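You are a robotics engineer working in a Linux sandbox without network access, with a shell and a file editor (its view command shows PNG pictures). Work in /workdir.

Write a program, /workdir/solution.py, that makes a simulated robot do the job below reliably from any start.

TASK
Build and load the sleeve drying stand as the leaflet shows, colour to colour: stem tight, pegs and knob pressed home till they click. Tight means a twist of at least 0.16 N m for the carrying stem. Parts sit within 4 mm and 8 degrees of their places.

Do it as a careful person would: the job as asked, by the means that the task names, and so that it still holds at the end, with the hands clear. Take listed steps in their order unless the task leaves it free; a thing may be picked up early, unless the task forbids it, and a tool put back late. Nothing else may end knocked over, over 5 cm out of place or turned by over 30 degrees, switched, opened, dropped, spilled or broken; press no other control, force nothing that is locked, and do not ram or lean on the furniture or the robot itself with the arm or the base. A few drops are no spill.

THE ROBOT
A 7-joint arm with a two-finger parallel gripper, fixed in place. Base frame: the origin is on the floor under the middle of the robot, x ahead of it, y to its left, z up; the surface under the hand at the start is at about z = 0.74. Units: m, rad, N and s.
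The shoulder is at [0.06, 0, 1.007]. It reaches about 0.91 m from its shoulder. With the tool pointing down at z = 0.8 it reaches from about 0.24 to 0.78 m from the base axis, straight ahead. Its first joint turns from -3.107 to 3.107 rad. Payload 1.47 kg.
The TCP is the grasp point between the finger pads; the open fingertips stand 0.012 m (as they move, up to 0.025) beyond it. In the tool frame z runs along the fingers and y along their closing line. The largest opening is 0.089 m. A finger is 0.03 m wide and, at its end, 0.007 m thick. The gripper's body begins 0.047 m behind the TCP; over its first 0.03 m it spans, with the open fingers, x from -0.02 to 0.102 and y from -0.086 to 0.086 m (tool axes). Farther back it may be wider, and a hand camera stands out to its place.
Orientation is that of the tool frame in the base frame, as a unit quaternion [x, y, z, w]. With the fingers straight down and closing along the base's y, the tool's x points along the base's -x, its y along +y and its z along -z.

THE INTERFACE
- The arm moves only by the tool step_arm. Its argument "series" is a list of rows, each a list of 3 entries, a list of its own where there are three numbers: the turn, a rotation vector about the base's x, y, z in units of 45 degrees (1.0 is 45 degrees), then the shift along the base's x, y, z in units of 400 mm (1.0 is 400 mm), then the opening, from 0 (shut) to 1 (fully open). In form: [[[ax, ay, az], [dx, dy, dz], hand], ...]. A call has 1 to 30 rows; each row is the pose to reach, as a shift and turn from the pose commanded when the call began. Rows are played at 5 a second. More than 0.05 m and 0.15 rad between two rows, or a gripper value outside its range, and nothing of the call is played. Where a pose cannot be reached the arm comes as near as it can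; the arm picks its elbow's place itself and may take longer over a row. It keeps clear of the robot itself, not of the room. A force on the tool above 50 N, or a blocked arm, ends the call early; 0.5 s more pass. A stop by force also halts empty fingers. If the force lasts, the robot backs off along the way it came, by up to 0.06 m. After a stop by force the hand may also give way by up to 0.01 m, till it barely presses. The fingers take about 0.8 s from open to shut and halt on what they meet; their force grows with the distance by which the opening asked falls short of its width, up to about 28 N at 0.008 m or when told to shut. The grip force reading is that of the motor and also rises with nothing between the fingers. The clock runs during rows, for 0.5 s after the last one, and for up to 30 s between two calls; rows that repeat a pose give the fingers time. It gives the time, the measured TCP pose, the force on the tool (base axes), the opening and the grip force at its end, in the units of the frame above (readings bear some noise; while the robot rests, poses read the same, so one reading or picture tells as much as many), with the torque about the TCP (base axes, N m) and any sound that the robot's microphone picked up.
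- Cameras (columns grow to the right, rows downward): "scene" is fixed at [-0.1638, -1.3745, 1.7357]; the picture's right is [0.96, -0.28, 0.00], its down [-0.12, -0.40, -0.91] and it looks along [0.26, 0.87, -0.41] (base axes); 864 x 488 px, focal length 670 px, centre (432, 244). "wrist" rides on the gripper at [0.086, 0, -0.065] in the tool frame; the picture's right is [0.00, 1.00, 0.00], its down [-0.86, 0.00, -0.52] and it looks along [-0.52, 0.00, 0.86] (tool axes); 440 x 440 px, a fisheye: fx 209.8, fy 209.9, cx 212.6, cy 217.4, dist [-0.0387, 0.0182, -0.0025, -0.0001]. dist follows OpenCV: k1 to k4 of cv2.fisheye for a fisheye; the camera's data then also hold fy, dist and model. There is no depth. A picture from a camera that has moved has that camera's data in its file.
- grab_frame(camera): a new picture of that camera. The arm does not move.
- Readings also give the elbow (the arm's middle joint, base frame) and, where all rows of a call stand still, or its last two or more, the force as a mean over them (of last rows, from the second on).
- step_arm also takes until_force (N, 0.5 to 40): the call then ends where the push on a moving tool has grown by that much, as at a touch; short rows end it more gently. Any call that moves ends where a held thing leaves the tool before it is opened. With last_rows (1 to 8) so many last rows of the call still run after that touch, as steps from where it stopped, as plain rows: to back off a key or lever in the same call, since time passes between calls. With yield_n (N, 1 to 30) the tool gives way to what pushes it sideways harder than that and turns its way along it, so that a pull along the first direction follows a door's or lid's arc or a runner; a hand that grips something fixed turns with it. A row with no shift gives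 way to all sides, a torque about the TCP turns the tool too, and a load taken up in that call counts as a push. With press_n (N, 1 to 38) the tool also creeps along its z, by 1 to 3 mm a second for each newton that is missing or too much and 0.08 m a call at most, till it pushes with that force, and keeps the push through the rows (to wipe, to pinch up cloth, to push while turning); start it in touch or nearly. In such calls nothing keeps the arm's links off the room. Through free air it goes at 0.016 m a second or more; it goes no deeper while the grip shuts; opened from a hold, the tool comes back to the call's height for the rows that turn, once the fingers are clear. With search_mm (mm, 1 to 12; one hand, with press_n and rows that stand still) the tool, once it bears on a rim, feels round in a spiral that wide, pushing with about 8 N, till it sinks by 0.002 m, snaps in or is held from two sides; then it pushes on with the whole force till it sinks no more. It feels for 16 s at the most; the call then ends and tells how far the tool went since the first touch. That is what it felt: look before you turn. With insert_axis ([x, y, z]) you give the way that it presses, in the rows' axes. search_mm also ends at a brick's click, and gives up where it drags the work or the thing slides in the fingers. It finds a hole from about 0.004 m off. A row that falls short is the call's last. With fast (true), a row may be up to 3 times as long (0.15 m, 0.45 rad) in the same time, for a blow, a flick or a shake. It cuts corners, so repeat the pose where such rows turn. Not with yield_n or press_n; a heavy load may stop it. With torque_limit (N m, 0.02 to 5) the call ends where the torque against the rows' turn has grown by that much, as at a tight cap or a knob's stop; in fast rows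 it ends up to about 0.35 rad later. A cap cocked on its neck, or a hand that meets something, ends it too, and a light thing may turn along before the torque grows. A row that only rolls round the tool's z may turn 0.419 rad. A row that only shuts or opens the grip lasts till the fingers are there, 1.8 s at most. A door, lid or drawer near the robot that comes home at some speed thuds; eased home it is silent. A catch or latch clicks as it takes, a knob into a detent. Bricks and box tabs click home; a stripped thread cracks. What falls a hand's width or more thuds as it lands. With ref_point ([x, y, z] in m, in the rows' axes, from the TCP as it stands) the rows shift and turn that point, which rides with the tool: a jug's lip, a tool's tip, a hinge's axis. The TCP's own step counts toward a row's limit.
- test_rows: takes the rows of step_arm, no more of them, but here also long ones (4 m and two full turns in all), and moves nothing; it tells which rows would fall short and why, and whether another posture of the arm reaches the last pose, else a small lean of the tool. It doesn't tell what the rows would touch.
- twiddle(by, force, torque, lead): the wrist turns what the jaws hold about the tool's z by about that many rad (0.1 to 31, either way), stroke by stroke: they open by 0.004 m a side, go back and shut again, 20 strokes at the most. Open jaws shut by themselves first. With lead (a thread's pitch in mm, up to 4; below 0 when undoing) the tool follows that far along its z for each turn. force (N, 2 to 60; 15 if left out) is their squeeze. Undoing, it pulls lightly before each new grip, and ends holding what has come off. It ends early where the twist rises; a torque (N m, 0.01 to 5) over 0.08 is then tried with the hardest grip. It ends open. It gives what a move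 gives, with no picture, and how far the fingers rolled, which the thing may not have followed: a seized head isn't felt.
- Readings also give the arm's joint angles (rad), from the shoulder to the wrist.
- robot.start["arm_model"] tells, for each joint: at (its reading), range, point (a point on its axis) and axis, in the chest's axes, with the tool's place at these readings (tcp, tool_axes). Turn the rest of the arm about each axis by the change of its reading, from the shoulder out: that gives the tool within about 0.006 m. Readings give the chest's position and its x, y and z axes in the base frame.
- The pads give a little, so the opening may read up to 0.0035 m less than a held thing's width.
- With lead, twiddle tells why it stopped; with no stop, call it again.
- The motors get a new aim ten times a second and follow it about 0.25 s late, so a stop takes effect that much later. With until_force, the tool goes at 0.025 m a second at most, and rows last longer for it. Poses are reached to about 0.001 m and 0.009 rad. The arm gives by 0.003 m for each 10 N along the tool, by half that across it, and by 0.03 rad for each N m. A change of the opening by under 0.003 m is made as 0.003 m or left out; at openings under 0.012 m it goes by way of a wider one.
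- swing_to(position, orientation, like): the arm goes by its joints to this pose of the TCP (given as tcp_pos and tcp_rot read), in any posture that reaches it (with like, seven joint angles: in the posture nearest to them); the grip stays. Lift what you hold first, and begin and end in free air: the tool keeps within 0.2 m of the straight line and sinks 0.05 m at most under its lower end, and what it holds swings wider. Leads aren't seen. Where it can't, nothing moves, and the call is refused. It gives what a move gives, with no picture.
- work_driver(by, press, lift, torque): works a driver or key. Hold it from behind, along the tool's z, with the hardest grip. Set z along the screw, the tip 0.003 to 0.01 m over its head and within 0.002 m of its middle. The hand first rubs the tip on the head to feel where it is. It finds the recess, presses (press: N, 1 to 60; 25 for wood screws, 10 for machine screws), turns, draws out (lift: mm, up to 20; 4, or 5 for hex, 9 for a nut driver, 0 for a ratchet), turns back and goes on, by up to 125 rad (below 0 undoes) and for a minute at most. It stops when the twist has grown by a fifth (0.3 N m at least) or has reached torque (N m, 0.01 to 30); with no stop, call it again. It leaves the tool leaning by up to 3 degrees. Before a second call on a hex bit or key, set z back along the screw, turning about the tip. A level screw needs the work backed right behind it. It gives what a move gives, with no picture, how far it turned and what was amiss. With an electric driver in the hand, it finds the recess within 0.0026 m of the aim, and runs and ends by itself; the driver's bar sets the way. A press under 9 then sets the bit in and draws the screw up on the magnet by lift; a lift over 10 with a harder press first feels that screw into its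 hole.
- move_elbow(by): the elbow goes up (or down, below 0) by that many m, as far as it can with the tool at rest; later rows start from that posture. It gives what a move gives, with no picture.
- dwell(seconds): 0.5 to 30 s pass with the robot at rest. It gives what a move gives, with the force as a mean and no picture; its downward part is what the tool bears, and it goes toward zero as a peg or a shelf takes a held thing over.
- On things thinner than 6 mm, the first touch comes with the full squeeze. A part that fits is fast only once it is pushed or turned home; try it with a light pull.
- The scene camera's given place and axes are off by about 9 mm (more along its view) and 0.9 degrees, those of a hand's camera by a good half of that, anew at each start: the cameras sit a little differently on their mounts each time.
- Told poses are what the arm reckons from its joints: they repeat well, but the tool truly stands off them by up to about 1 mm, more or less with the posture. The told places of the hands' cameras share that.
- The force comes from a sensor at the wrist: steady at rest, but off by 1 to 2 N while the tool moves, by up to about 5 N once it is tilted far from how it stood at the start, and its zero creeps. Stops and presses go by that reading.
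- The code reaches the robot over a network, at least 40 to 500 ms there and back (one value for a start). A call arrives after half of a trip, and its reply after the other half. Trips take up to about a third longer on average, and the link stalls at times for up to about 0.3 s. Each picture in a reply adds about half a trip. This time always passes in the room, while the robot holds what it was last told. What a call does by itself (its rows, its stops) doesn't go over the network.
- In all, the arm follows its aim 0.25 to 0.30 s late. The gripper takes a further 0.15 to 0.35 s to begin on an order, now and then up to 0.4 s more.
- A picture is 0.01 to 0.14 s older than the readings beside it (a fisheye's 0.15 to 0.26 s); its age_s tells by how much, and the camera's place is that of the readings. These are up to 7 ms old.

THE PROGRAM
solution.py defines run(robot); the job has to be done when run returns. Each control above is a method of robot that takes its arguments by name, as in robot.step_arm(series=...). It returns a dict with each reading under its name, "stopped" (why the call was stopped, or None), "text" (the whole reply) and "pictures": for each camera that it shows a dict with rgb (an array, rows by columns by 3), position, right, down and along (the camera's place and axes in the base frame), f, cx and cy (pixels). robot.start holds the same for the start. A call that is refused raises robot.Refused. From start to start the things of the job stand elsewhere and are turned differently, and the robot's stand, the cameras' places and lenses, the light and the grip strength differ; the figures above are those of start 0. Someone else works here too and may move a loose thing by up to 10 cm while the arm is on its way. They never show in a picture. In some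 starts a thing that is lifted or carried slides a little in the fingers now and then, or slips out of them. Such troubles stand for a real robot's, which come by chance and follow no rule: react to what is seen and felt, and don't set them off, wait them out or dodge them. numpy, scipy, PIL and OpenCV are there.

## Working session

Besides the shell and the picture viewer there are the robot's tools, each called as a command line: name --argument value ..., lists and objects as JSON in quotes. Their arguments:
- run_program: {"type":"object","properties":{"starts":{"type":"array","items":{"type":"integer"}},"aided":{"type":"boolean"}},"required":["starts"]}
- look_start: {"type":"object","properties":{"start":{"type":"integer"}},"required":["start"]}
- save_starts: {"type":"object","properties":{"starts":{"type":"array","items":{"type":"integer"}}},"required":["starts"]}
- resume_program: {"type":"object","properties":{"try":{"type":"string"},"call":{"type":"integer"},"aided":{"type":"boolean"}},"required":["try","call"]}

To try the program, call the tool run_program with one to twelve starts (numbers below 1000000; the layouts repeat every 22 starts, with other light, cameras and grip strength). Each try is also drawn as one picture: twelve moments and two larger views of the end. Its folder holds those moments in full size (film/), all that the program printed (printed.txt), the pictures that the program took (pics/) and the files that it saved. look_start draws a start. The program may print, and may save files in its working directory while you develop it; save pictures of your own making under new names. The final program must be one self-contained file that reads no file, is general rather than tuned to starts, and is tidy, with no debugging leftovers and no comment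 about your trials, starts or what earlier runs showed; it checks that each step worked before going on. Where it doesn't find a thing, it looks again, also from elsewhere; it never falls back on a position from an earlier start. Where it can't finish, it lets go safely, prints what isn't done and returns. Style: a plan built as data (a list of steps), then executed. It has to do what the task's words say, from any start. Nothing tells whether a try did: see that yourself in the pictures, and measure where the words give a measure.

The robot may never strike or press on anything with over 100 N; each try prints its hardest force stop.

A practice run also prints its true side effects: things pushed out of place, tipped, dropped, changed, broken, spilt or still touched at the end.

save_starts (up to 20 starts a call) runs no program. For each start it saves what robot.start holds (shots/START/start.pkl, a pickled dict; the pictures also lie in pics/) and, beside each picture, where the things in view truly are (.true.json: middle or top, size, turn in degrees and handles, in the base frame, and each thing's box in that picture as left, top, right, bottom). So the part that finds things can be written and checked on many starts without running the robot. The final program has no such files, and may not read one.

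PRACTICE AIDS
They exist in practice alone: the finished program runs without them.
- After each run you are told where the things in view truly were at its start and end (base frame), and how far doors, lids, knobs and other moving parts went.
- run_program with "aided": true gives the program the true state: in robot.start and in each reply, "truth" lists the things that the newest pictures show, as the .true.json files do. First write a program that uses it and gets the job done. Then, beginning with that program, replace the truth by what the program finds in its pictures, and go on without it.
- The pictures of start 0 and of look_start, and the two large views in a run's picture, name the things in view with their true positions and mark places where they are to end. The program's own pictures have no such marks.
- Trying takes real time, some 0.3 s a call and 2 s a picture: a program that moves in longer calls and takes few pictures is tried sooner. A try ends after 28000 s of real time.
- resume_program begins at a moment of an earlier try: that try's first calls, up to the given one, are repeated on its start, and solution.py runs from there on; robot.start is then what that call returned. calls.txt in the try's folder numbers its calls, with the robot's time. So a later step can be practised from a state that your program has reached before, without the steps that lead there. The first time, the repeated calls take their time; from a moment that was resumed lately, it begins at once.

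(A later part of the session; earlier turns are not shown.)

```bash
cd /workdir; cat src/g_job.py src/z_dev.py
```

```text
# ------------------------------------------------------------------------------- the job

@dataclass
class Step:
    kind: str
    socket: str = None      # the colour of the foot's mark where the part goes; None for the middle
    fastening: str = None

    def __str__(self):
        return self.kind + (f" at the {self.socket} mark" if self.socket else "")


# The leaflet's stages in their order. Within a stage the order is free.
PLAN = [
    [Step("plate")],
    [Step("stem", fastening="screw")],
    [Step("knob", fastening="press")],
    [Step("peg", colour, "press") for colour in MARK_COLOURS],
    [Step("collar", colour) for colour in MARK_COLOURS],
    [Step("sleeve", colour) for colour in MARK_COLOURS],
]

# Views of the whole bench: the place looked at, from the board's middle; bearing and slant in degrees.
SURVEY = [(0.06, 0.1, 150, 45), (0.06, 0.32, 130, 35), (-0.04, 0.32, 60, 20), (-0.04, 0.1, 70, 40),
          (0.06, -0.1, 30, 10), (-0.04, -0.3, 60, 35), (0.06, -0.36, 130, 20), (0.06, -0.32, 220, 35),
          (-0.04, -0.36, 300, 20), (0.12, -0.08, 220, 35), (-0.04, 0.0, 320, 15), (-0.04, 0.32, 280, 35),
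          (0.06, 0.32, 175, 15)]
STEM_TORQUE = 0.24
ATTEMPTS = 6


class Job:
    def __init__(self, robot):
        self.arm, self.world, self.lens = Arm(robot), World(), Lens()
        self.planner = Planner(self.arm, self.world)
        self.held = self.in_hand = None     # the part in the fingers, and its frame in the tool's
        self.parts_of = {}

    # ---- moving

    @property
    def load(self):
        return () if self.held is None else apply(self.in_hand, self.held.shape.skin(0.009))

    def check_hold(self):
        if self.held and self.arm.width < 0.6 * min(self.held.kind.width * MM, 0.02):
            part, self.held = self.held, None
            part.last_seen = apply(self.arm.tool @ self.in_hand, part.shape.middle[None])[0]
            raise Trouble(f"the {part.name} left the fingers")

    def unhindered(self, stopped):
        if stopped:
            self.arm.stand(4)
        self.check_hold()
        if stopped:
            raise Trouble(f"a move was stopped: {stopped}")

    def move(self, goal, tolerance=2 * MM):
        for _ in range(3):
            if norm(place_of(goal) - place_of(self.arm.tool)) < tolerance > 0.1 * norm(turn_between(self.arm.tool, goal)):
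                break
            self.unhindered(self.arm.move(goal))

    def feel(self, shift, force, stride=0.004):
        touched = self.arm.feel(shift, force, stride)
        self.check_hold()
        return touched

    def travel(self, goal):
        up, joints, down = self.planner.route(goal, self.load)
        for tool in up:
            self.move(tool, 6 * MM)
        self.unhindered(self.arm.swing(down[0], joints))
        for tool in down[1:]:
            self.move(tool, 3 * MM)

    # ---- looking

    def look(self, hide_load=True):
        picture = self.arm.picture()
        self.check_hold()
        load = self.held.shape.at(self.in_hand) if self.held and hide_load else []
        return View(picture, self.lens, self.arm.tool, self.arm.width, load)

    def look_from(self, stations, distance):
        """Views from (target, bearing, slant) stations, as far as they can be reached."""
        views = []
        for target, bearing, slant in stations:
            tool = self.planner.viewpoint(target, bearing * DEG, slant * DEG, distance, self.load)
            if tool is not None:
                self.travel(tool)
                views.append(self.look())
        return views

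    def survey(self, board):
        return self.look_from([(place_of(board) + [x, y, 0], bearing, slant) for x, y, bearing, slant in SURVEY], 0.32)

    def look_around(self, spot, distance=0.26, turn=0):
        spot = np.r_[spot[:2], min(spot[2], place_of(self.world.board)[2] + 0.05)]
        return self.look_from([(spot, bearing + turn, 30) for bearing in (130, 40, -60, -130)], distance)

    def learn_the_bench(self):
        arm, world = self.arm, self.world
        views = [View(arm.robot.start["pictures"]["wrist"], self.lens, arm.tool, arm.width)]
        board, score = find_board(views)
        if score < 0.42:
            views += self.look_from([(np.array([0.5, y, TABLE_Z]), 180 - 200 * y, 20) for y in (0.3, -0.2)], 0.42)
            board, score = find_board(views)
        views = self.survey(board)
        board, score = find_board(views)
        if score < 0.4:
            raise Trouble("the work board was not found")
        world.learn_fixtures(views, calibrate(views, board))
        world.find_foot(views)
        world.read_marks(views)
        for part in world.parts:
            world.search(part, views)
        world.note_holders()
        note("bench", place_of(world.foot), [(p.name, round(p.sure, 2)) for p in world.parts if p.sure < 0.68])  # DEV

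    def find(self, part):
        """Looks for a part where it was last seen, and then all over the bench."""
        world = self.world
        if not self.held:
            self.arm.set_opening(FULL_OPENING)
        for turn in (0, 45):
            if part.last_seen is not None:
                views = self.look_around(part.last_seen, 0.3, turn)
                world.notice_changes(views)
                if world.search(part, views, part.last_seen, 0.22) and self.study(part):
                    return
            views = self.survey(nudged(world.board, turn / 1000 * X))
            world.notice_changes(views)
            if world.search(part, views) and self.study(part):
                return
        raise Trouble(f"the {part.name} was not found")

    def study(self, part):
        """Measures a part from close by; tells whether it is really there."""
        spot = part.last_seen = part.middle
        return self.world.search(part, self.look_around(spot, 0.2, 20), spot, 0.08, least=0.55)

    def account_for_parts(self, spot):
        """Finds again whatever has gone missing near this place."""
        for part in self.world.parts:
            if (part.frame is None and part is not self.held and part.last_seen is not None
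                    and norm((part.last_seen - spot)[:2]) < 0.25):
                note("missing", part.name)  # DEV
                try:
                    self.find(part)
                except Trouble:
                    part.last_seen = None

    # ---- handling

    def seat(self, step, height=None):
        height = KINDS[step.kind].seat if height is None else height
        return self.world.foot @ pose(np.r_[self.world.sockets.get(step.socket, (0, 0)), height] * MM)

    def goal(self, step):
        kind = KINDS[step.kind]
        return Goal(equivalents(kind, self.seat(step, kind.rest)), (kind.entry - kind.rest) * MM + HOVER, kind.slide * MM)

    def choose_grip(self, part, goal):
        for margin in (6 * MM, 3.5 * MM):
            cost, grip = self.planner.picking(part, goal, margin)
            if np.isfinite(cost):
                note("grip", part.name, "cost %.1f" % cost, "margin", margin, "leans", lean_of(part.frame @ grip) / DEG, lean_of(grip) / DEG)  # DEV
                return grip, margin
        return None, None

    def pick(self, part, grip, margin):
        arm, world = self.arm, self.world
        arm.set_opening(part.kind.width * MM + 2 * margin)
        self.travel(part.frame @ grip @ pose(-STAND_OFF * Z))
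        view, before = self.look(), part.frame
        tilt = 0.3 if axis_of(before)[2] > 0.9999 else 1.5
        frame, sure = world.judge(part, [view], before, (2, 2, 0.3, tilt, tilt, 2), (5, 3, 2, 1.5, 1.5))
        note("pick", part.name, "sure %.2f" % sure, (place_of(frame) - place_of(before)) / MM)  # DEV
        if sure < 0.45 or norm(place_of(frame) - place_of(before)) > 5 * MM:
            part.lose()
            raise Trouble(f"the {part.name} is not where it was")
        part.frame = frame
        if any(norm(other.last_seen - part.middle) < 0.2 for other in world.notice_changes([view], part)):
            raise Trouble(f"something near the {part.name} has moved")
        tool = frame @ grip
        self.move(tool @ pose(-STAND_OFF * Z), 1 * MM)
        if self.feel(place_of(tool) - place_of(arm.tool), 4) and norm(place_of(tool) - place_of(arm.tool)) > 2.5 * MM:
            world.note_obstacle(arm.tool, arm.width)
            self.move(tool @ pose(-STAND_OFF * Z))
            part.lose()
            raise Trouble(f"the fingers met something on the way to the {part.name}")
        self.move(tool, 0.7 * MM)
        arm.set_opening(0)
        note("  held %.1f" % (arm.width / MM), (place_of(arm.tool) - place_of(tool)) / MM, arm.reading["contact_force"])  # DEV
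        if abs(arm.width / MM - part.kind.width) > 4:
            self.let_go()
            part.lose()
            raise Trouble(f"the fingers did not close on the {part.name} as expected")
        self.held, self.in_hand, part.frame = part, centred(part, inv(arm.tool) @ frame), None

    def let_go(self):
        """Opens the fingers a little and draws the hand up."""
        part, self.held = self.held, None
        if part:
            part.frame = self.arm.tool @ self.in_hand
        self.arm.set_opening(self.arm.width + 9 * MM)
        self.move(nudged(self.arm.tool, STAND_OFF * Z), 5 * MM)

    def measure_hold(self, view):
        """Corrects the held part's pose in the fingers if the picture shows that it slid."""
        part, tool = self.held, view.tool
        expected = tool @ self.in_hand
        frame, sure = self.world.in_fingers(part, view, expected)
        ends = np.outer([0, 2], part.shape.middle)
        slid = norm(apply(frame, ends) - apply(expected, ends), axis=1).max()
        note("  in hand", "sure %.2f" % sure, (apply(inv(tool) @ frame, ends) - apply(self.in_hand, ends)).ravel() / MM, turn_between(self.in_hand, inv(tool) @ frame) / DEG)  # DEV
        if sure > 0.4 and (slid > 1.5 * MM or part.shape is PLATE):
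            self.in_hand = centred(part, inv(tool) @ frame)
        return slid if sure > 0.4 else 0

    def aim(self, step):
        """Brings the held part over its seat; returns its frame at rest there, and how far it may slide."""
        part, world = self.held, self.world
        for _ in range(4):
            goal = self.goal(step)
            cost, frame, gap = self.planner.placing(part, inv(self.in_hand), goal)
            if np.isinf(cost):
                raise Trouble(f"the {part.name} cannot be put on in this grip")
            self.travel(nudged(frame, goal.approach * Z) @ inv(self.in_hand))
            view = self.look(hide_load=False)
            slid = self.measure_hold(view)
            view = View(view.picture, self.lens, view.tool, self.arm.width, part.shape.at(self.in_hand))
            world.notice_changes([view])
            correction = world.seat_correction(view, self.seat(step), part.kind)
            if correction is None:
                world.find_foot(self.look_around(place_of(world.foot), 0.3))
            elif slid < 8 * MM:
                return correction @ frame, gap
        raise Trouble(f"the {part.name} could not be lined up with its seat")

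    def put_on(self, step):
        """Lowers the held part onto its seat, feeling for the opening if it meets the rim."""
        kind, arm = self.held.kind, self.arm
        for search in (4, 6, 8):
            frame, gap = self.aim(step)
            tool, entry = frame @ inv(self.in_hand), (kind.entry - kind.rest) * MM

            def height():
                return (place_of(arm.tool) - place_of(tool))[2]

            self.move(nudged(tool, (entry + 8 * MM) * Z), 0.3 * MM)
            done = gap + (2.5 * MM if not kind.slide else 0.012)
            touched = self.feel(-(height() - gap + (3 * MM if gap == 0 else 0)) * Z, 4)
            note("  put", kind.name, "touched", touched, "h %.1f" % (height() / MM), "entry %.0f gap %.0f" % (entry / MM, gap / MM), (place_of(arm.tool) - place_of(tool))[:2] / MM)  # DEV
            for _ in range(2):
                if height() > done and (not kind.slide or height() > entry - 0.015):
                    arm.stand(5, press_n=8, search_mm=search, insert_axis=[0, 0, -1])
                    self.check_hold()
                    note("  search", "h %.1f" % (height() / MM), (place_of(arm.tool) - place_of(tool))[:2] / MM, arm.reading["stopped"])  # DEV
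                    if height() > entry - 2 * MM:
                        break
                    self.feel(-max(height() - gap, 0) * Z, 4)
            if height() <= done or (kind.slide and height() < entry - 0.015):
                return
            self.move(nudged(arm.tool, (entry + HOVER - height()) * Z))
        raise Trouble(f"the {kind.name} did not go onto its seat")

    def push_down(self, force):
        """Pushes straight down; the aim slants inward, since the arm gives outward under the load."""
        self.arm.clicked = False
        start = self.arm.tool
        self.feel((0.37 * self.planner.inward(start) - Z) * (force / 1400 + 0.008), force, 0.002)
        note("  push", force, self.arm.clicked, (place_of(self.arm.tool) - place_of(start)) / MM)  # DEV
        return self.arm.clicked

    def press(self, step, part):
        """Presses a peg or the knob home: in the grip first, then harder with the shut fingertips."""
        if self.held:
            part.fast = lean_of(self.arm.tool) < 20 * DEG and self.push_down(24)
            self.let_go()
        for force in (36, 40):
            if part.fast:
                return
            top = apply(self.seat(step, part.kind.rest), 2 * part.shape.middle[None])[0]
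            tool = self.planner.from_above(top, 0, part)
            self.approach(nudged(tool, 0.02 * Z))
            self.arm.set_opening(0)
            if not self.feel(place_of(tool) - place_of(self.arm.tool) - 4 * MM * Z, 3):
                raise Trouble(f"the {part.name} was not there to be pressed")
            part.fast = self.push_down(force)
            self.move(nudged(tool, 0.04 * Z))
        if not part.fast:
            raise Trouble(f"the {part.name} did not click")

    def approach(self, goal):
        """Travels to the goal, unless it is close enough for a straight move."""
        tool = self.arm.tool
        if norm((place_of(goal) - place_of(tool))[:2]) < 0.006 and norm(turn_between(tool, goal)) < 20 * DEG:
            self.move(goal, 1 * MM)
        else:
            self.travel(goal)

    def screw(self, step, part):
        arm = self.arm
        if self.held and lean_of(arm.tool) > 2 * DEG:
            self.let_go()
        if not self.held:
            tool = self.planner.from_above(place_of(self.seat(step, part.kind.rest + 74)), 0.027, part)
            arm.set_opening(0.04)
            self.approach(nudged(tool, STAND_OFF * Z))
            self.feel(place_of(tool) - place_of(arm.tool), 4)
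        self.held, part.frame = None, self.seat(step)
        for _ in range(6):
            stopped = arm.call("twiddle", by=12, force=20, torque=STEM_TORQUE, lead=1.25)
            note("  twiddle", arm.reading.get("fingers rolled"), place_of(arm.tool), stopped)  # DEV
            part.fast = "torque asked" in str(stopped)
            if part.fast:
                break
        arm.opening = arm.width / FULL_OPENING
        self.let_go()
        if not part.fast:
            raise Trouble("the stem did not get tight")

    def check_seated(self, step, part):
        """Looks whether the part sits in its place; if it is not seen there at once, from more sides."""
        seat = self.seat(step)
        part.frame = seat
        for closer in (False, True):
            views = self.look_around(place_of(seat), 0.25) if closer else [self.look()]
            frame, sure = self.world.judge(part, views, seat, (1, 1, 2, 1, 1, 2), (4, 3, 2, 1.5))
            off = norm(place_of(frame) - place_of(seat))
            note("  seated?", part.name, "sure %.2f" % sure, (place_of(frame) - place_of(seat)) / MM, turn_between(seat, frame) / DEG)  # DEV
            if sure > 0.45 and off < 3 * MM:
                return True
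        return False

    def part_for(self, step):
        if str(step) not in self.parts_of:
            free = [part for part in self.world.parts if part.kind.name == step.kind
                    and part.colour in (step.socket, "dark", "steel", "red", "pale") and part not in self.parts_of.values()]
            self.parts_of[str(step)] = min(free, key=lambda part: 9 if part.frame is None else norm(part.middle - place_of(self.world.foot)))
        return self.parts_of[str(step)]

    def attempt(self, step):
        part = self.part_for(step)
        if not part.mounted:
            if not self.held:
                self.fetch(part, self.goal(step))
            self.put_on(step)
            part.mounted = True
        try:
            if step.fastening:
                getattr(self, step.fastening)(step, part)
            else:
                self.let_go()
        finally:
            if self.held:
                self.let_go()
            if not self.check_seated(step, part):
                part.mounted = False
                part.lose()
        if not part.mounted:
            raise Trouble(f"the {part.name} is not on its seat")

    def fetch(self, part, goal):
        if part.frame is None:
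            self.find(part)
        elif not part.studied and (axis_of(part.frame)[2] < 0.9999 or part.sure < 0.6) and part.shape is not PLATE:
            if not self.study(part):
                self.find(part)
        self.account_for_parts(part.middle)
        grip, margin = self.choose_grip(part, goal)
        if grip is None:
            raise Trouble(f"no way was found to take hold of the {part.name}")
        self.pick(part, grip, margin)

    def perform(self, step):
        for _ in range(ATTEMPTS):
            try:
                self.attempt(step)
                note("done", step, self.arm.reading["time"])  # DEV
                return True
            except Trouble as trouble:
                print(f"{step}: {trouble}")
        return False


def centred(part, frame):
    """A part's frame in the tool's, with its axis brought midway between the pads."""
    grip = apply(frame, part.shape.middle[None])[0]
    flat = unit(axis_of(frame) * [1, 0, 1])
    turn = unit(np.cross(axis_of(frame), flat)) * angle_between(axis_of(frame), flat)
    return pose(grip * [1, 0, 1], turn) @ pose(-grip) @ frame


def run(robot):
    job = Job(robot)
    job.learn_the_bench()
    for stage in PLAN:
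        for step in stage:
            if not job.perform(step):
                print(f"Not done: {step} and what follows")
                return
    print("done")


def note(*a):
    print(*[np.round(x, 2 if np.abs(x).max() > 1.3 or True else 3).tolist() if isinstance(x, (np.ndarray, np.floating)) else x for x in a], flush=True)


_run = run
def run(robot):
    import pickle, traceback
    log = [('start', {}, dict(robot.start, pictures={'wrist': robot.start['pictures'].get('wrist')} if robot.start.get('pictures') else {}))]
    class Spy:
        start = robot.start; Refused = robot.Refused
        def __getattr__(s, name):
            def f(**kw):
                try: o = getattr(robot, name)(**kw)
                except robot.Refused as e:
                    log.append((name, kw, str(e))); raise
                log.append((name, kw, dict(o)))
                if o.get('heard') and 'snap' not in str(o['heard']): print('   [call %d heard %s]' % (len(log) - 1, o['heard']))
                return o
            return f
    global note
    plain = note
    note = lambda *a: plain('%4d' % (len(log) - 1), *a)
    try: _run(Spy())
    except Exception: traceback.print_exc(file=__import__('sys').stdout)
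    finally: pickle.dump(log, open('log.pkl', 'wb'))
```

```bash
cd /workdir; cat build.sh; cat t_plan.py; cat data.py; cat show.py; cat mont.py; cat pr.sh; ls v | head -50; ls runs
```

```text
cat src/[a-g]_*.py src/z_dev.py > solution.py; cp solution.py dev.py; python3 -m py_compile solution.py
import dev as M,time,sys,pickle
from dev import *
from data import *
for r in RUNS:
    s=r.split('start')[1]
    if sys.argv[1:] and s not in sys.argv[1:]: continue
    st=pickle.load(open(r+'/log.pkl','rb'))[0][2]
    class R: start=st; Refused=Exception
    J=Job(R); W=J.world=J.planner.world=pickle.load(open('v/world_%s.pkl'%s,'rb')); W.note_holders(); out=[]; t0=time.time()
    M.note=lambda *a:None
    for step in sum(PLAN,[]):
        p=J.part_for(step); t=time.time(); g=J.goal(step)
        for m in (6,3.5):
            c,grip=J.planner.picking(p,g,m*MM)
            if grip is not None and np.isfinite(c): break
        if not np.isfinite(c): out.append(p.name+' NONE')
        else:
            c2,f,gap=J.planner.placing(p,grip,g); txt=''
            fr=p.frame; p.frame=None
            try:
                class A: tool=fr@grip; joints=J.arm.kinematics.solve((fr@grip)[None])[0][0]; width=p.kind.width*MM; kinematics=J.arm.kinematics
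                up,j,down=Planner(A,W).route(nudged(f,g.approach*Z)@grip,apply(inv(grip),p.shape.skin(0.009)))
                if len(up)>1 or len(down)>2: txt='*'
            except Trouble as e: txt=str(e)
            out.append('%s%s %.1f'%(p.name[0],p.kind.name[0],c)+(' L%.0f/%.0f'%(lean_of(fr@grip)/DEG,lean_of(f@grip)/DEG) if c>1 else '')+(' m' if m<6 else '')+(' g%.0f'%(gap/MM) if gap else '')+txt+(' %.0fs'%(time.time()-t) if time.time()-t>4 else ''))
        p.frame=J.seat(step); p.mounted=True
    print(s,', '.join(out),'%.0fs'%(time.time()-t0),flush=True)
import pickle,glob,re,numpy as np
def load(run,M):
    L=pickle.load(open(run+'/log.pkl','rb')); lens=M.Lens(); T={}
    views=[M.View(p,lens,M.pose(r['tcp_pos'],M.Rotation.from_quat(r['tcp_rot']).as_rotvec()),r['grip_width']) for n,p,r,t in L]
    for n,p,r,t in L:
        for th in t or []: T[(th['name'],tuple(np.round(th['centre'],2)) if 'peg' in th['name'] else 0)]=th
    return views,lens,list(T.values()),L[0][2]
RUNS=sorted(glob.glob('runs/01[12]_start*'),key=lambda r:int(r.split('start')[1]))
def one(T,name): return [t for t in T if name in t['name']]
def calibrated(run,M):
    V,lens,T,st=load(run,M); lens.errors,lens.balance,B=pickle.load(open('cal.pkl','rb'))[run]
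    for v in V: v.adjust()
    return V,T,B,st
import cv2,numpy as np
from mont import mont
def crop(M,v,shape,frame,colour=None,half=55,scale=3,others=()):
    c=v.project(M.apply(frame,(shape.middle if shape.drums else 0*M.Z)[None]))[0]
    A=np.float32([[scale,0,(half-c[0])*scale],[0,scale,(half-c[1])*scale]]); n=2*half*scale
    im=cv2.warpAffine(v.picture['rgb'][...,::-1],A,(n,n),flags=cv2.INTER_CUBIC).copy()
    local,pix,nor,found=M.edge_hits(v,shape,frame,others,1.5); at=v.project(M.apply(frame,local)); good=found&(abs(((at-pix)*nor).sum(1))<0.8)
    for p,g in zip(at@A[:,:2].T+A[:,2],good): cv2.circle(im,tuple(np.int32(np.round(p))),1,(0,255,0) if g else (0,0,255),-1)
    if colour is None: return [im]
    return [im,cv2.cvtColor(np.uint8(cv2.warpAffine(v.likeness(colour),A,(n,n))*255),cv2.COLOR_GRAY2BGR)]
import pickle,cv2,numpy as np,sys
def mont(ims,cols=4,out='v/a.png'):
    ims=list(ims)
    while len(ims)%cols: ims.append(0*ims[0])
    cv2.imwrite(out,np.vstack([np.hstack(ims[i:i+cols]) for i in range(0,len(ims),cols)]))
grep -v '^swing' $1/printed.txt | sed -e 's/tcp_rot[^|]*|//; s/ft_torque[^|]*|//; s/; the commanded pose.*//; s/  */ /g' | cut -c1-360
a.png
b.png
o1.txt
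o2.txt
s0.png
s1.png
w0.png
w1.png
world_0.pkl
world_1.pkl
world_11.pkl
world_12.pkl
world_15.pkl
world_16.pkl
world_19.pkl
world_20.pkl
world_3.pkl
world_4.pkl
world_6.pkl
world_9.pkl
003_start3
004_start18
005_start0
005_start13
006_start13
007_start13
008_start13
009_start13
010_start13
011_start0
011_start11
011_start16
011_start4
012_start1
012_start12
012_start15
012_start19
012_start20
012_start3
012_start6
012_start9
```

View /workdir/start0/pics/000_scene.png

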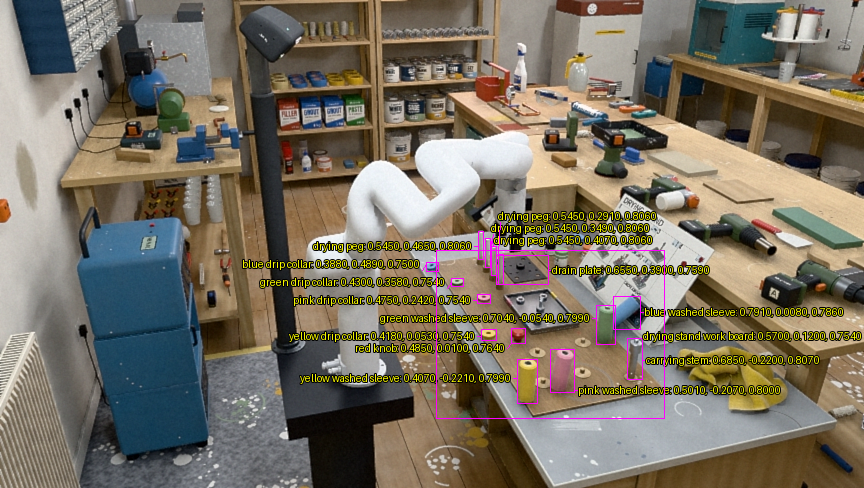

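run_program --starts '[13]' --aided true

```text
start 13: the program ran to its end; ended at 1406 s after 687 calls; force stops 0; side effects: none; picture: runs/013_start13/film.png
truly, at the start (base frame, m): drain plate middle [0.555, 0.34, 0.759], turned -90.0 degrees; pink drip collar middle [0.329, 0.063, 0.754], turned -2.0 degrees; pink washed sleeve middle [0.339, -0.17, 0.799], turned 121.0 degrees; blue drip collar middle [0.293, 0.353, 0.751], turned 90.0 degrees; blue washed sleeve middle [0.523, -0.136, 0.8], turned 92.0 degrees; yellow drip collar middle [0.609, 0.214, 0.754], turned 87.0 degrees; yellow washed sleeve middle [0.434, -0.258, 0.799], turned -109.0 degrees; green drip collar middle [0.426, 0.467, 0.754], turned 64.0 degrees; green washed sleeve middle [0.638, 0.068, 0.799], turned -75.0 degrees; carrying stem middle [0.585, -0.27, 0.807], turned -90.0 degrees; red knob middle [0.366, -0.033, 0.764], turned 12.0 degrees; drying peg middle [0.445, 0.415, 0.806], turned -90.0 degrees; drying peg middle [0.445, 0.357, 0.806], turned -90.0 degrees; drying peg middle [0.445, 0.299, 0.806], turned -90.0 degrees; drying peg middle [0.445, 0.241, 0.806], turned -90.0 degrees; green touch-up pot middle [0.697, 0.34, 0.775], turned -90.0 degrees
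truly, at the end (base frame, m): drain plate middle [0.5, 0.07, 0.781], turned -153.0 degrees; pink drip collar middle [0.464, 0.129, 0.781], turned 96.0 degrees; pink washed sleeve middle [0.464, 0.129, 0.836], turned -179.0 degrees; blue drip collar middle [0.464, 0.012, 0.781], turned -58.0 degrees; blue washed sleeve middle [0.464, 0.012, 0.836], turned -146.0 degrees; yellow washed sleeve middle [0.536, 0.126, 0.836], turned -64.0 degrees; green drip collar middle [0.535, 0.012, 0.781], turned -67.0 degrees; green washed sleeve middle [0.536, 0.012, 0.836], turned -60.0 degrees; carrying stem middle [0.5, 0.07, 0.846], turned -84.0 degrees; red knob middle [0.5, 0.07, 0.907], turned -3.0 degrees; drying peg middle [0.536, 0.012, 0.815], turned -101.0 degrees; drying peg middle [0.536, 0.128, 0.815], turned -100.0 degrees; drying stand foot middle [0.5, 0.07, 0.776], turned -90.0 degrees; drying stand work board middle [0.471, 0.07, 0.754], turned -90.0 degrees; drying stand leaflet middle [0.787, 0.04, 0.873], turned -91.0 degrees; green touch-up pot middle [0.697, 0.34, 0.775], turned -90.0 degrees
0.19, 0.07]
 555   search h 22.5 [2.41, 3.37] stopped in row 5: it sank and bears again, or is held from two sides; the commanded pose is now the measured one
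 561   seated? blue collar sure 0.94 [-0.71, -0.15, 0.19] [0.34, -0.14, -0.0]
 561 done collar at the blue mark 1208.7
 561 grip yellow sleeve cost 0.0 margin 0.006 leans 0.0 0.0
 568 pick yellow sleeve sure 0.77 [-0.05, 0.02, 0.1]
 575   held 39.5 [-0.37, -0.74, 0.61] [0.5, 0.3, -0.2]
 580   in hand sure 0.74 [-1.52, -0.01, 1.63, -2.89, 0.6, 1.66] [0.34, 0.79, -0.53]
 580   foot 0.59 148 [-0.49, -0.62, 0.0]
 580   post 0.79 26 [0.95, -0.08, -0.0]
 584   put sleeve touched True h -2.2 entry 86 gap 0 [-0.1, 0.22]
 589   seated? yellow sleeve sure 0.74 [0.44, -2.93, -2.24] [-0.86, -0.18, 0.0]
 603   seated? yellow sleeve sure 0.77 [0.39, -2.29, -1.15] [-0.14, 0.01, -0.0]
 603 done sleeve at the yellow mark 1272.8
 603 grip green sleeve cost 0.1 margin 0.006 leans 0.0 0.0
 609 pick green sleeve sure 0.86 [0.21, 0.47, -0.15]
 614   held 39.1 [0.32, -0.46, 0.03] [0.1, 0.3, -0.2]
 618   in hand sure 0.70 [0.65, 0.61, -1.83, 2.28, 0.59, -1.82] [-0.01, -0.93, -0.01]
 618   foot 0.56 123 [-0.02, 0.65, 0.0]
 618   post 0.76 22 [0.17, -0.15, -0.0]
 622   put sleeve touched True h 1.9 entry 86 gap 0 [-0.24, -1.18]
 627   seated? green sleeve sure 0.91 [-0.64, -2.14, 0.95] [1.21, 0.56, 0.0]
 627 done sleeve at the green mark 1308.7
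 627 grip pink sleeve cost 0.1 margin 0.006 leans 0.0 0.0
 633 pick pink sleeve sure 0.88 [0.47, -0.25, -0.05]
 637   held 38.8 [-0.5, 0.25, 0.52] [0.5, 0.2, -0.1]
 642   in hand sure 0.73 [-0.22, 0.12, -1.48, 1.25, 0.29, -1.47] [0.1, -0.84, -0.01]
 642   foot 0.53 111 [0.81, -0.24, 0.0]
 642   post 0.33 24 [0.31, 0.43, -0.0]
 646   put sleeve touched True h 0.1 entry 86 gap 0 [0.22, 0.79]
 651   seated? pink sleeve sure 0.86 [2.15, -0.24, 0.01] [-1.1, -0.88, 0.0]
 651 done sleeve at the pink mark 1349.2
 665 search blue sleeve sure 0.82 [522.79, -133.05, 798.09] [0.0, 0.0, 1.0]
 665 grip blue sleeve cost 0.1 margin 0.006 leans 0.0 0.0
 671 pick blue sleeve sure 0.86 [-0.49, -0.3, 0.18]
 674   held 38.8 [0.34, -0.02, -0.02] [0.6, 0.1, -0.1]
 678   in hand sure 0.71 [-0.29, 0.14, -0.26, 1.11, 0.27, -0.24] [0.08, -0.81, 0.22]
 678   foot 0.48 99 [0.67, -0.36, 0.0]
 678   post 0.69 23 [-0.48, 1.01, -0.0]
 682   put sleeve touched True h -0.9 entry 86 gap 0 [0.8, 0.18]
 687   seated? blue sleeve sure 0.78 [0.89, 1.32, -1.52] [0.84, -0.36, 0.0]
 687 done sleeve at the blue mark 1405.7
done
```

View /workdir/runs/013_start13/film.png

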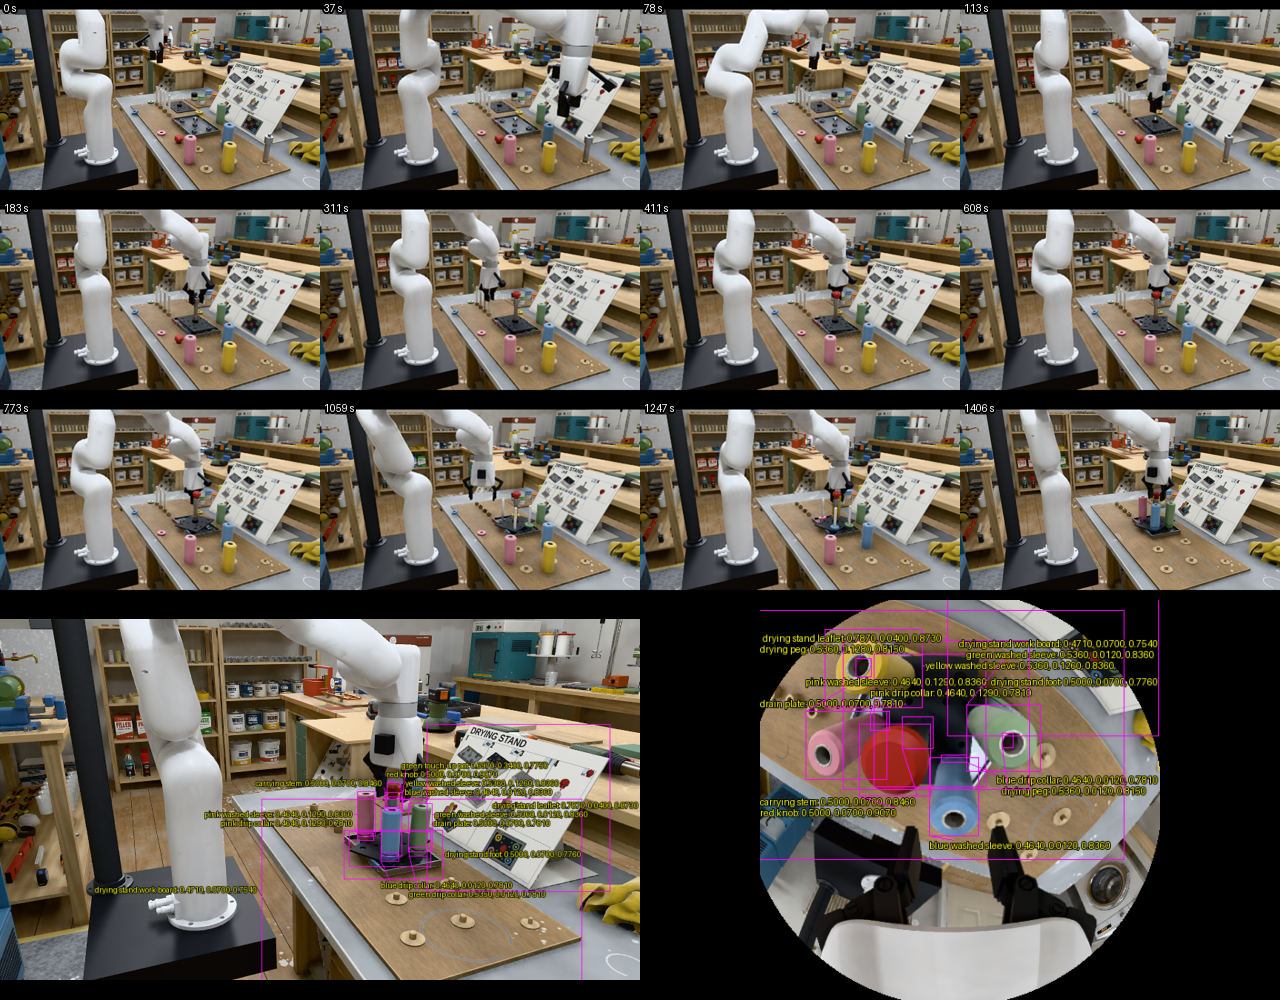

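```bash
cd /workdir; cat runs/013_start13/printed.txt | cut -c1-220; ls runs/013_start13 | head -20
```

```text
  39 bench [0.5, 0.07, 0.75] []
  39 grip plate cost 0.4 margin 0.006 leans 0.6 0.0
  45 pick plate sure 0.76 [0.07, 0.38, 0.28]
  48   held 27.4 [0.21, 0.21, 1.13] [-0.2, 0.3, 2.1]
  53   in hand sure 0.77 [0.5, 0.45, -0.48, 0.59, 0.34, -0.48] [-0.32, -0.24, 0.36]
  53   foot 0.63 89 [0.34, 1.05, 0.0]
  57   put plate touched True h -0.1 entry 32 gap 0 [0.15, 0.29]
  62   seated? plate sure 0.63 [1.03, 0.88, 1.04] [-0.31, 0.1, -0.06]
  62 done plate 110.2
  62 grip stem cost 0.0 margin 0.006 leans 0.0 0.0
  68 pick stem sure 0.66 [-0.44, -0.51, -0.16]
  74   held 27.0 [-0.54, 0.16, 0.93] [-0.2, 0.1, 0.6]
  79   in hand sure 0.77 [0.55, 0.69, -0.97, 1.51, 0.02, -0.97] [-0.35, -0.5, -0.02]
  79   foot 0.47 145 [0.8, 0.73, 0.0]
  83   put stem touched True h 0.2 entry 7 gap 0 [-0.15, 0.17]
  84   twiddle 12.008 [0.5, 0.07, 0.89] None
  85   twiddle 12.008 [0.5, 0.07, 0.89] None
  86   twiddle 0.698 [0.5, 0.07, 0.89] the twist at the wrist rose to the torque asked for
  91   seated? stem sure 0.54 [-0.34, 0.42, -1.44] [0.16, 0.23, -0.0]
  91 done stem 255.2
  91 grip knob cost 0.1 margin 0.006 leans 0.0 0.0
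  97 pick knob sure 0.73 [0.02, -0.43, -0.11]
 101   held 35.0 [-0.21, 0.2, -0.19] [-0.1, 0.3, 0.3]
 105   in hand sure 0.88 [-1.12, 0.75, 0.25, -0.57, 0.66, 0.25] [-0.16, -1.0, -0.11]
 105   foot 0.64 164 [-0.0, 0.03, 0.0]
 105   post 0.63 100 [0.07, -0.64, -0.0]
 109   put knob touched True h -0.5 entry 9 gap 0 [0.48, 0.31]
 110   push 24 False [-0.8, -0.1, 0.1]
 118   push 36 True [-1.7, -0.2, -1.0]
 121   seated? knob sure 0.64 [0.14, -0.63, -0.49] [-0.41, -0.26, -0.0]
 121 done knob 301.0
 121 grip peg cost 0.1 margin 0.006 leans 0.0 0.0
 126 pick peg sure 0.97 [-0.09, -0.49, 0.03]
 129   held 11.8 [0.45, 0.2, 0.48] [0.0, 0.4, 0.4]
 134   in hand sure 0.80 [4.0, 0.46, -9.27, 1.74, 0.1, -9.25] [-0.18, 1.13, 0.19]
 134   foot 0.46 178 [0.03, -0.36, 0.0]
 139   in hand sure 0.88 [1.14, 0.08, -2.34, 3.18, -0.01, -2.37] [-0.04, -1.02, 0.05]
 139   foot 0.48 177 [-0.12, -0.14, 0.0]
 143   put peg touched True h 27.9 entry 17 gap 0 [1.9, 0.28]
 144   search h 27.4 [1.9, -0.72] None
 151   in hand sure 0.81 [-4.88, -0.21, -3.03, 2.94, 0.08, -2.79] [0.13, -3.9, 0.4]
 151   foot 0.58 149 [0.04, -0.3, 0.0]
 155   put peg touched True h 30.2 entry 17 gap 0 [2.23, 1.45]
 156   search h 30.1 [8.83, -0.05] None
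 163   in hand sure 0.84 [-0.88, 0.45, 0.57, -0.83, -0.04, 0.57] [-0.17, -0.02, -1.12]
 163   gone? pink collar 0.09
 163   foot 0.55 148 [0.15, -0.18, 0.0]
 167   put peg touched True h 29.7 entry 17 gap 0 [2.32, 1.23]
 168   search h 29.5 [8.52, -0.27] None
peg at the yellow mark: the peg did not go onto its seat
 175   in hand sure 0.81 [-0.64, 0.43, 0.27, -1.18, 0.16, 0.24] [-0.1, 0.27, -0.6]
 175   foot 0.52 148 [0.03, -0.23, 0.0]
 179   put peg touched True h 29.3 entry 17 gap 0 [1.95, 0.27]
 180   search h 29.1 [2.45, -0.13] None
 187   in hand sure 0.82 [-2.17, -0.01, 4.92, 3.96, 0.25, 5.49] [0.07, -3.06, 0.62]
 187   foot 0.55 151 [0.12, -0.22, 0.0]
 191   put peg touched True h 24.2 entry 17 gap 0 [0.24, 0.3]
 192   search h 22.6 [5.44, 4.5] None
 199   in hand sure 0.89 [12.73, 0.67, 2.22, -6.94, 0.26, 1.57] [-0.18, 9.82, -0.71]
 199   foot 0.53 146 [0.4, -0.3, 0.0]
 204   in hand sure 0.93 [0.96, 0.15, -1.89, 1.53, 0.2, -1.92] [0.02, -0.29, -0.11]
 204   foot 0.46 174 [0.08, -1.03, 0.0]
 208   put peg touched True h 22.4 entry 17 gap 0 [0.69, -0.76]
 209   search h 22.1 [6.79, -2.16] None
peg at the yellow mark: the peg did not go onto its seat
 216   in hand sure 0.85 [-2.76, -0.09, -9.48, -2.78, 0.28, -9.48] [0.15, 0.01, -0.73]
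 216   foot 0.48 173 [0.09, -1.0, 0.0]
 221   in hand sure 0.70 [-0.65, 0.34, 0.32, -1.43, 0.17, 0.36] [-0.06, 0.39, 0.33]
 221   foot 0.47 149 [0.07, -0.36, 0.0]
 225   put peg touched True h 22.6 entry 17 gap 0 [2.17, 0.98]
 226   search h 20.2 [2.87, 0.58] None
 233   in hand sure 0.78 [-3.85, 0.53, -0.85, -0.5, 0.32, -0.96] [-0.09, -1.67, 0.32]
 233   foot 0.46 148 [0.15, -0.12, 0.0]
 237   put peg touched True h 21.4 entry 17 gap 0 [-0.47, -0.18]
 238   search h 21.2 [6.13, -1.18] None
 245   in hand sure 0.84 [-2.41, 0.16, -0.72, 1.7, 0.06, -0.72] [-0.05, -2.05, 0.01]
 245   foot 0.47 149 [0.3, -0.14, 0.0]
 249   put peg touched True h 22.1 entry 17 gap 0 [-0.3, -0.92]
 250   search h 21.9 [6.2, -1.92] None
peg at the yellow mark: the peg did not go onto its seat
 257   in hand sure 0.81 [-1.86, 0.52, -0.63, 1.79, -0.01, -0.51] [-0.24, -1.82, -0.76]
 257   foot 0.44 148 [0.01, -0.17, 0.0]
 261   put peg touched True h 22.7 entry 17 gap 0 [-0.4, 0.1]
 262   search h 22.9 [0.2, -0.3] None
 269   in hand sure 0.80 [-4.02, 0.43, 2.05, 1.02, 0.32, 2.4] [-0.04, -2.52, -0.27]
 269   foot 0.45 148 [0.07, -0.1, 0.0]
 273   put peg touched True h 20.7 entry 17 gap 0 [0.35, 0.35]
 274   search h 20.3 [7.05, -1.15] None
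 281   in hand sure 0.94 [-2.86, 0.65, 0.33, 0.53, 0.32, 0.69] [-0.08, -1.7, -0.83]
 281   foot 0.46 147 [0.04, -0.16, 0.0]
 285   put peg touched True h 20.0 entry 17 gap 0 [-0.3, 0.73]
 286   search h 19.8 [6.1, -0.57] None
peg at the yellow mark: the peg did not go onto its seat
 293   in hand sure 0.87 [-2.34, 0.37, -0.14, 1.25, 0.07, 0.35] [-0.05, -1.8, -0.71]
 293   foot 0.45 143 [0.47, -0.39, 0.0]
 297   put peg touched True h 19.8 entry 17 gap 0 [0.92, 0.64]
 298   search h 14.5 [-5.08, 1.94] stopped in row 5: it sank and bears again, or is held from two sides; the commanded pose is now the measured one
 300   search h 14.1 [-5.18, 2.04] None
 308   in hand sure 0.93 [0.25, 0.29, -0.68, -0.94, 0.26, -0.86] [-0.0, 0.6, -0.07]
 308   foot 0.45 140 [0.3, -0.04, 0.0]
 312   put peg touched True h 18.8 entry 17 gap 0 [0.3, -0.31]
 313   search h 13.6 [-4.8, 3.59] stopped in row 5: it sank and bears again, or is held from two sides; the commanded pose is now the measured one
 315   search h 0.4 [0.8, 2.39] stopped in row 5: it sank and bears again, or is held from two sides; the commanded pose is now the measured one
 317   push 24 False [-0.7, -0.4, -0.1]
 327   push 36 True [-1.3, -0.8, -1.2]
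 330   seated? peg sure 0.85 [1.07, -0.38, -1.0] [0.04, -0.15, -0.0]
 330 done peg at the yellow mark 807.6
 330 grip peg cost 0.0 margin 0.006 leans 0.0 0.0
 335 pick peg sure 0.94 [0.12, -0.65, 0.09]
 339   held 11.8 [0.24, -0.27, -0.19] [-0.2, 0.2, -0.2]
 344   in hand sure 0.77 [0.61, 0.55, -2.27, 3.49, 0.22, -2.24] [-0.16, -1.44, -0.16]
 344   foot 0.55 144 [0.29, 0.43, 0.0]
 348   put peg touched True h 12.2 entry 17 gap 0 [0.32, 0.13]
 349   search h 0.0 [0.72, -0.07] None
 351   push 24 True [-0.2, -3.0, -3.1]
 356   seated? peg sure 0.91 [-0.12, -1.12, 1.38] [0.37, 0.26, -0.0]
 356 done peg at the green mark 863.1
 356 grip peg cost 0.2 margin 0.006 leans 0.0 0.0
 363 pick peg sure 0.96 [0.52, -0.81, 0.04]
 367   held 11.8 [-0.03, -0.22, -0.29] [-0.2, 0.2, -0.2]
 372   in hand sure 0.88 [-0.11, 0.03, -3.07, 3.7, 0.0, -3.01] [-0.01, -1.9, -0.05]
 372   foot 0.51 135 [0.52, 0.26, 0.0]
 376   put peg touched True h 1.8 entry 17 gap 0 [-0.37, -0.63]
 377   push 24 True [0.0, 1.6, -1.4]
 382   seated? peg sure 0.93 [0.32, 0.62, 1.19] [-0.87, 0.34, 0.0]
 382 done peg at the pink mark 903.2
 382 grip peg cost 0.2 margin 0.006 leans 0.0 0.0
 387 pick peg sure 0.94 [-0.26, 0.52, 0.06]
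 390   held 12.2 [-0.02, -0.1, -0.06] [-0.1, 0.4, 0.0]
 395   in hand sure 0.83 [0.48, 0.38, -2.18, 3.13, 0.24, -2.16] [-0.07, -1.32, -0.07]
 395   foot 0.49 132 [-0.03, 0.61, 0.0]
 399   put peg touched True h 19.1 entry 17 gap 0 [0.33, 0.61]
 400   search h 0.8 [3.73, -0.99] stopped in row 5: it sank and bears again, or is held from two sides; the commanded pose is now the measured one
 402   push 24 True [-1.3, -1.4, -1.2]
 407   seated? peg sure 0.94 [0.29, -1.7, 0.69] [-0.09, 0.14, -0.0]
 407 done peg at the blue mark 950.0
 407 grip yellow collar cost 4.0 margin 0.006 leans 0.0 0.0
 414 pick yellow collar sure 0.78 [0.17, -0.09, -0.19]
 420   held 36.9 [0.23, 0.53, 0.7] [-0.3, 0.3, -0.3]
 425   in hand sure 0.71 [0.11, 0.42, -0.7, -0.57, 0.42, -0.68] [-0.01, 3.91, 0.02]
 425   foot 0.50 142 [-1.08, 0.15, 0.0]
 425   post 0.49 40 [0.89, -0.3, -0.01]
 429   put collar touched False h 49.6 entry 96 gap 50 [1.14, 0.03]
 434   seated? yellow collar sure 0.92 [1.88, 0.65, 0.79] [-0.05, 0.73, 0.0]
 434 done collar at the yellow mark 989.5
 434 grip green collar cost 2.0 margin 0.006 leans 15.0 15.0
 441 pick green collar sure 0.83 [0.41, 0.28, -0.15]
 444   held 35.7 [0.18, 0.38, 0.04] [0.3, 0.3, 0.2]
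 449   in hand sure 0.71 [-1.2, 0.38, 0.58, -1.58, 0.38, 0.69] [-0.0, 2.25, 0.06]
 449   foot 0.51 182 [-0.09, 0.23, 0.0]
 449   post 0.46 58 [0.63, -0.73, -0.0]
 453   put collar touched False h 39.3 entry 96 gap 40 [-0.34, 0.23]
 458   seated? green collar sure 0.86 [1.14, -0.5, -0.51] [0.36, 0.06, -0.0]
 458 done collar at the green mark 1027.0
 474 search pink collar sure 0.91 [329.12, 62.99, 753.14] [0.0, 0.0, 1.0]
 486 search pink collar sure 0.90 [329.36, 63.16, 753.01] [0.0, 0.0, 1.0]
 486 grip pink collar cost 2.6 margin 0.006 leans 0.0 0.0
 492 pick pink collar sure 0.75 [-0.61, 0.01, -0.2]
 495   held 36.9 [-0.05, 0.31, -0.26] [0.3, 0.5, 0.1]
 500   in hand sure 0.66 [-2.94, 0.42, 1.72, -2.26, 0.41, 1.74] [-0.05, -3.89, -0.23]
 500   foot 0.44 140 [0.36, -0.43, 0.0]
 500   post 0.72 44 [-0.5, -0.0, -0.0]
 504   put collar touched True h 91.8 entry 96 gap 50 [-0.35, -0.23]
 505   search h 21.4 [-0.85, 1.07] stopped in row 5: it sank and bears again, or is held from two sides; the commanded pose is now the measured one
 511   seated? pink collar sure 0.82 [0.81, -0.02, -1.2] [-0.57, -0.3, 0.0]
 511 done collar at the pink mark 1106.8
 524 search blue collar sure 0.80 [292.21, 353.19, 750.18] [-0.33, 0.02, 0.94]
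 524 grip blue collar cost 1.9 margin 0.006 leans 10.12 15.0
 530 pick blue collar sure 0.83 [-0.13, -0.36, -0.17]
 533   held 36.5 [0.5, 0.14, -0.03] [0.6, 0.3, 0.4]
 538   in hand sure 0.82 [-4.25, 0.4, 2.89, -4.33, 0.48, 2.91] [0.03, 0.48, -1.71]
 538   foot 0.46 180 [0.8, 0.97, 0.0]
 538   post 0.57 58 [-1.23, -1.54, -0.02]
 542   put collar touched True h 93.4 entry 96 gap 40 [0.61, -0.12]
 543   search h 85.0 [3.11, 4.78] stopped in row 5: it sank and bears again, or is held from two sides; the commanded pose is now the measured one
 545   search h 83.5 [2.81, 4.28] None
 550   in hand sure 0.62 [0.76, 0.46, -1.5, 2.23, 0.5, -1.79] [0.05, -8.58, -0.93]
 550   foot 0.48 174 [0.24, 0.68, 0.0]
 550   post 0.62 58 [-1.02, -1.9, -0.03]
 554   put collar touched True h 93.3 entry 96 gap 40 [-0.19, 0.07]
 555   search h 22.5 [2.41, 3.37] stopped in row 5: it sank and bears again, or is held from two sides; the commanded pose is now the measured one
 561   seated? blue collar sure 0.94 [-0.71, -0.15, 0.19] [0.34, -0.14, -0.0]
 561 done collar at the blue mark 1208.7
 561 grip yellow sleeve cost 0.0 margin 0.006 leans 0.0 0.0
 568 pick yellow sleeve sure 0.77 [-0.05, 0.02, 0.1]
 575   held 39.5 [-0.37, -0.74, 0.61] [0.5, 0.3, -0.2]
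 580   in hand sure 0.74 [-1.52, -0.01, 1.63, -2.89, 0.6, 1.66] [0.34, 0.79, -0.53]
 580   foot 0.59 148 [-0.49, -0.62, 0.0]
 580   post 0.79 26 [0.95, -0.08, -0.0]
 584   put sleeve touched True h -2.2 entry 86 gap 0 [-0.1, 0.22]
 589   seated? yellow sleeve sure 0.74 [0.44, -2.93, -2.24] [-0.86, -0.18, 0.0]
 603   seated? yellow sleeve sure 0.77 [0.39, -2.29, -1.15] [-0.14, 0.01, -0.0]
 603 done sleeve at the yellow mark 1272.8
 603 grip green sleeve cost 0.1 margin 0.006 leans 0.0 0.0
 609 pick green sleeve sure 0.86 [0.21, 0.47, -0.15]
 614   held 39.1 [0.32, -0.46, 0.03] [0.1, 0.3, -0.2]
 618   in hand sure 0.70 [0.65, 0.61, -1.83, 2.28, 0.59, -1.82] [-0.01, -0.93, -0.01]
 618   foot 0.56 123 [-0.02, 0.65, 0.0]
 618   post 0.76 22 [0.17, -0.15, -0.0]
 622   put sleeve touched True h 1.9 entry 86 gap 0 [-0.24, -1.18]
 627   seated? green sleeve sure 0.91 [-0.64, -2.14, 0.95] [1.21, 0.56, 0.0]
 627 done sleeve at the green mark 1308.7
 627 grip pink sleeve cost 0.1 margin 0.006 leans 0.0 0.0
 633 pick pink sleeve sure 0.88 [0.47, -0.25, -0.05]
 637   held 38.8 [-0.5, 0.25, 0.52] [0.5, 0.2, -0.1]
 642   in hand sure 0.73 [-0.22, 0.12, -1.48, 1.25, 0.29, -1.47] [0.1, -0.84, -0.01]
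 642   foot 0.53 111 [0.81, -0.24, 0.0]
 642   post 0.33 24 [0.31, 0.43, -0.0]
 646   put sleeve touched True h 0.1 entry 86 gap 0 [0.22, 0.79]
 651   seated? pink sleeve sure 0.86 [2.15, -0.24, 0.01] [-1.1, -0.88, 0.0]
 651 done sleeve at the pink mark 1349.2
 665 search blue sleeve sure 0.82 [522.79, -133.05, 798.09] [0.0, 0.0, 1.0]
 665 grip blue sleeve cost 0.1 margin 0.006 leans 0.0 0.0
 671 pick blue sleeve sure 0.86 [-0.49, -0.3, 0.18]
 674   held 38.8 [0.34, -0.02, -0.02] [0.6, 0.1, -0.1]
 678   in hand sure 0.71 [-0.29, 0.14, -0.26, 1.11, 0.27, -0.24] [0.08, -0.81, 0.22]
 678   foot 0.48 99 [0.67, -0.36, 0.0]
 678   post 0.69 23 [-0.48, 1.01, -0.0]
 682   put sleeve touched True h -0.9 entry 86 gap 0 [0.8, 0.18]
 687   seated? blue sleeve sure 0.78 [0.89, 1.32, -1.52] [0.84, -0.36, 0.0]
 687 done sleeve at the blue mark 1405.7
done
calls.txt
film
film.png
log.pkl
pics
printed.txt
solution.py
```

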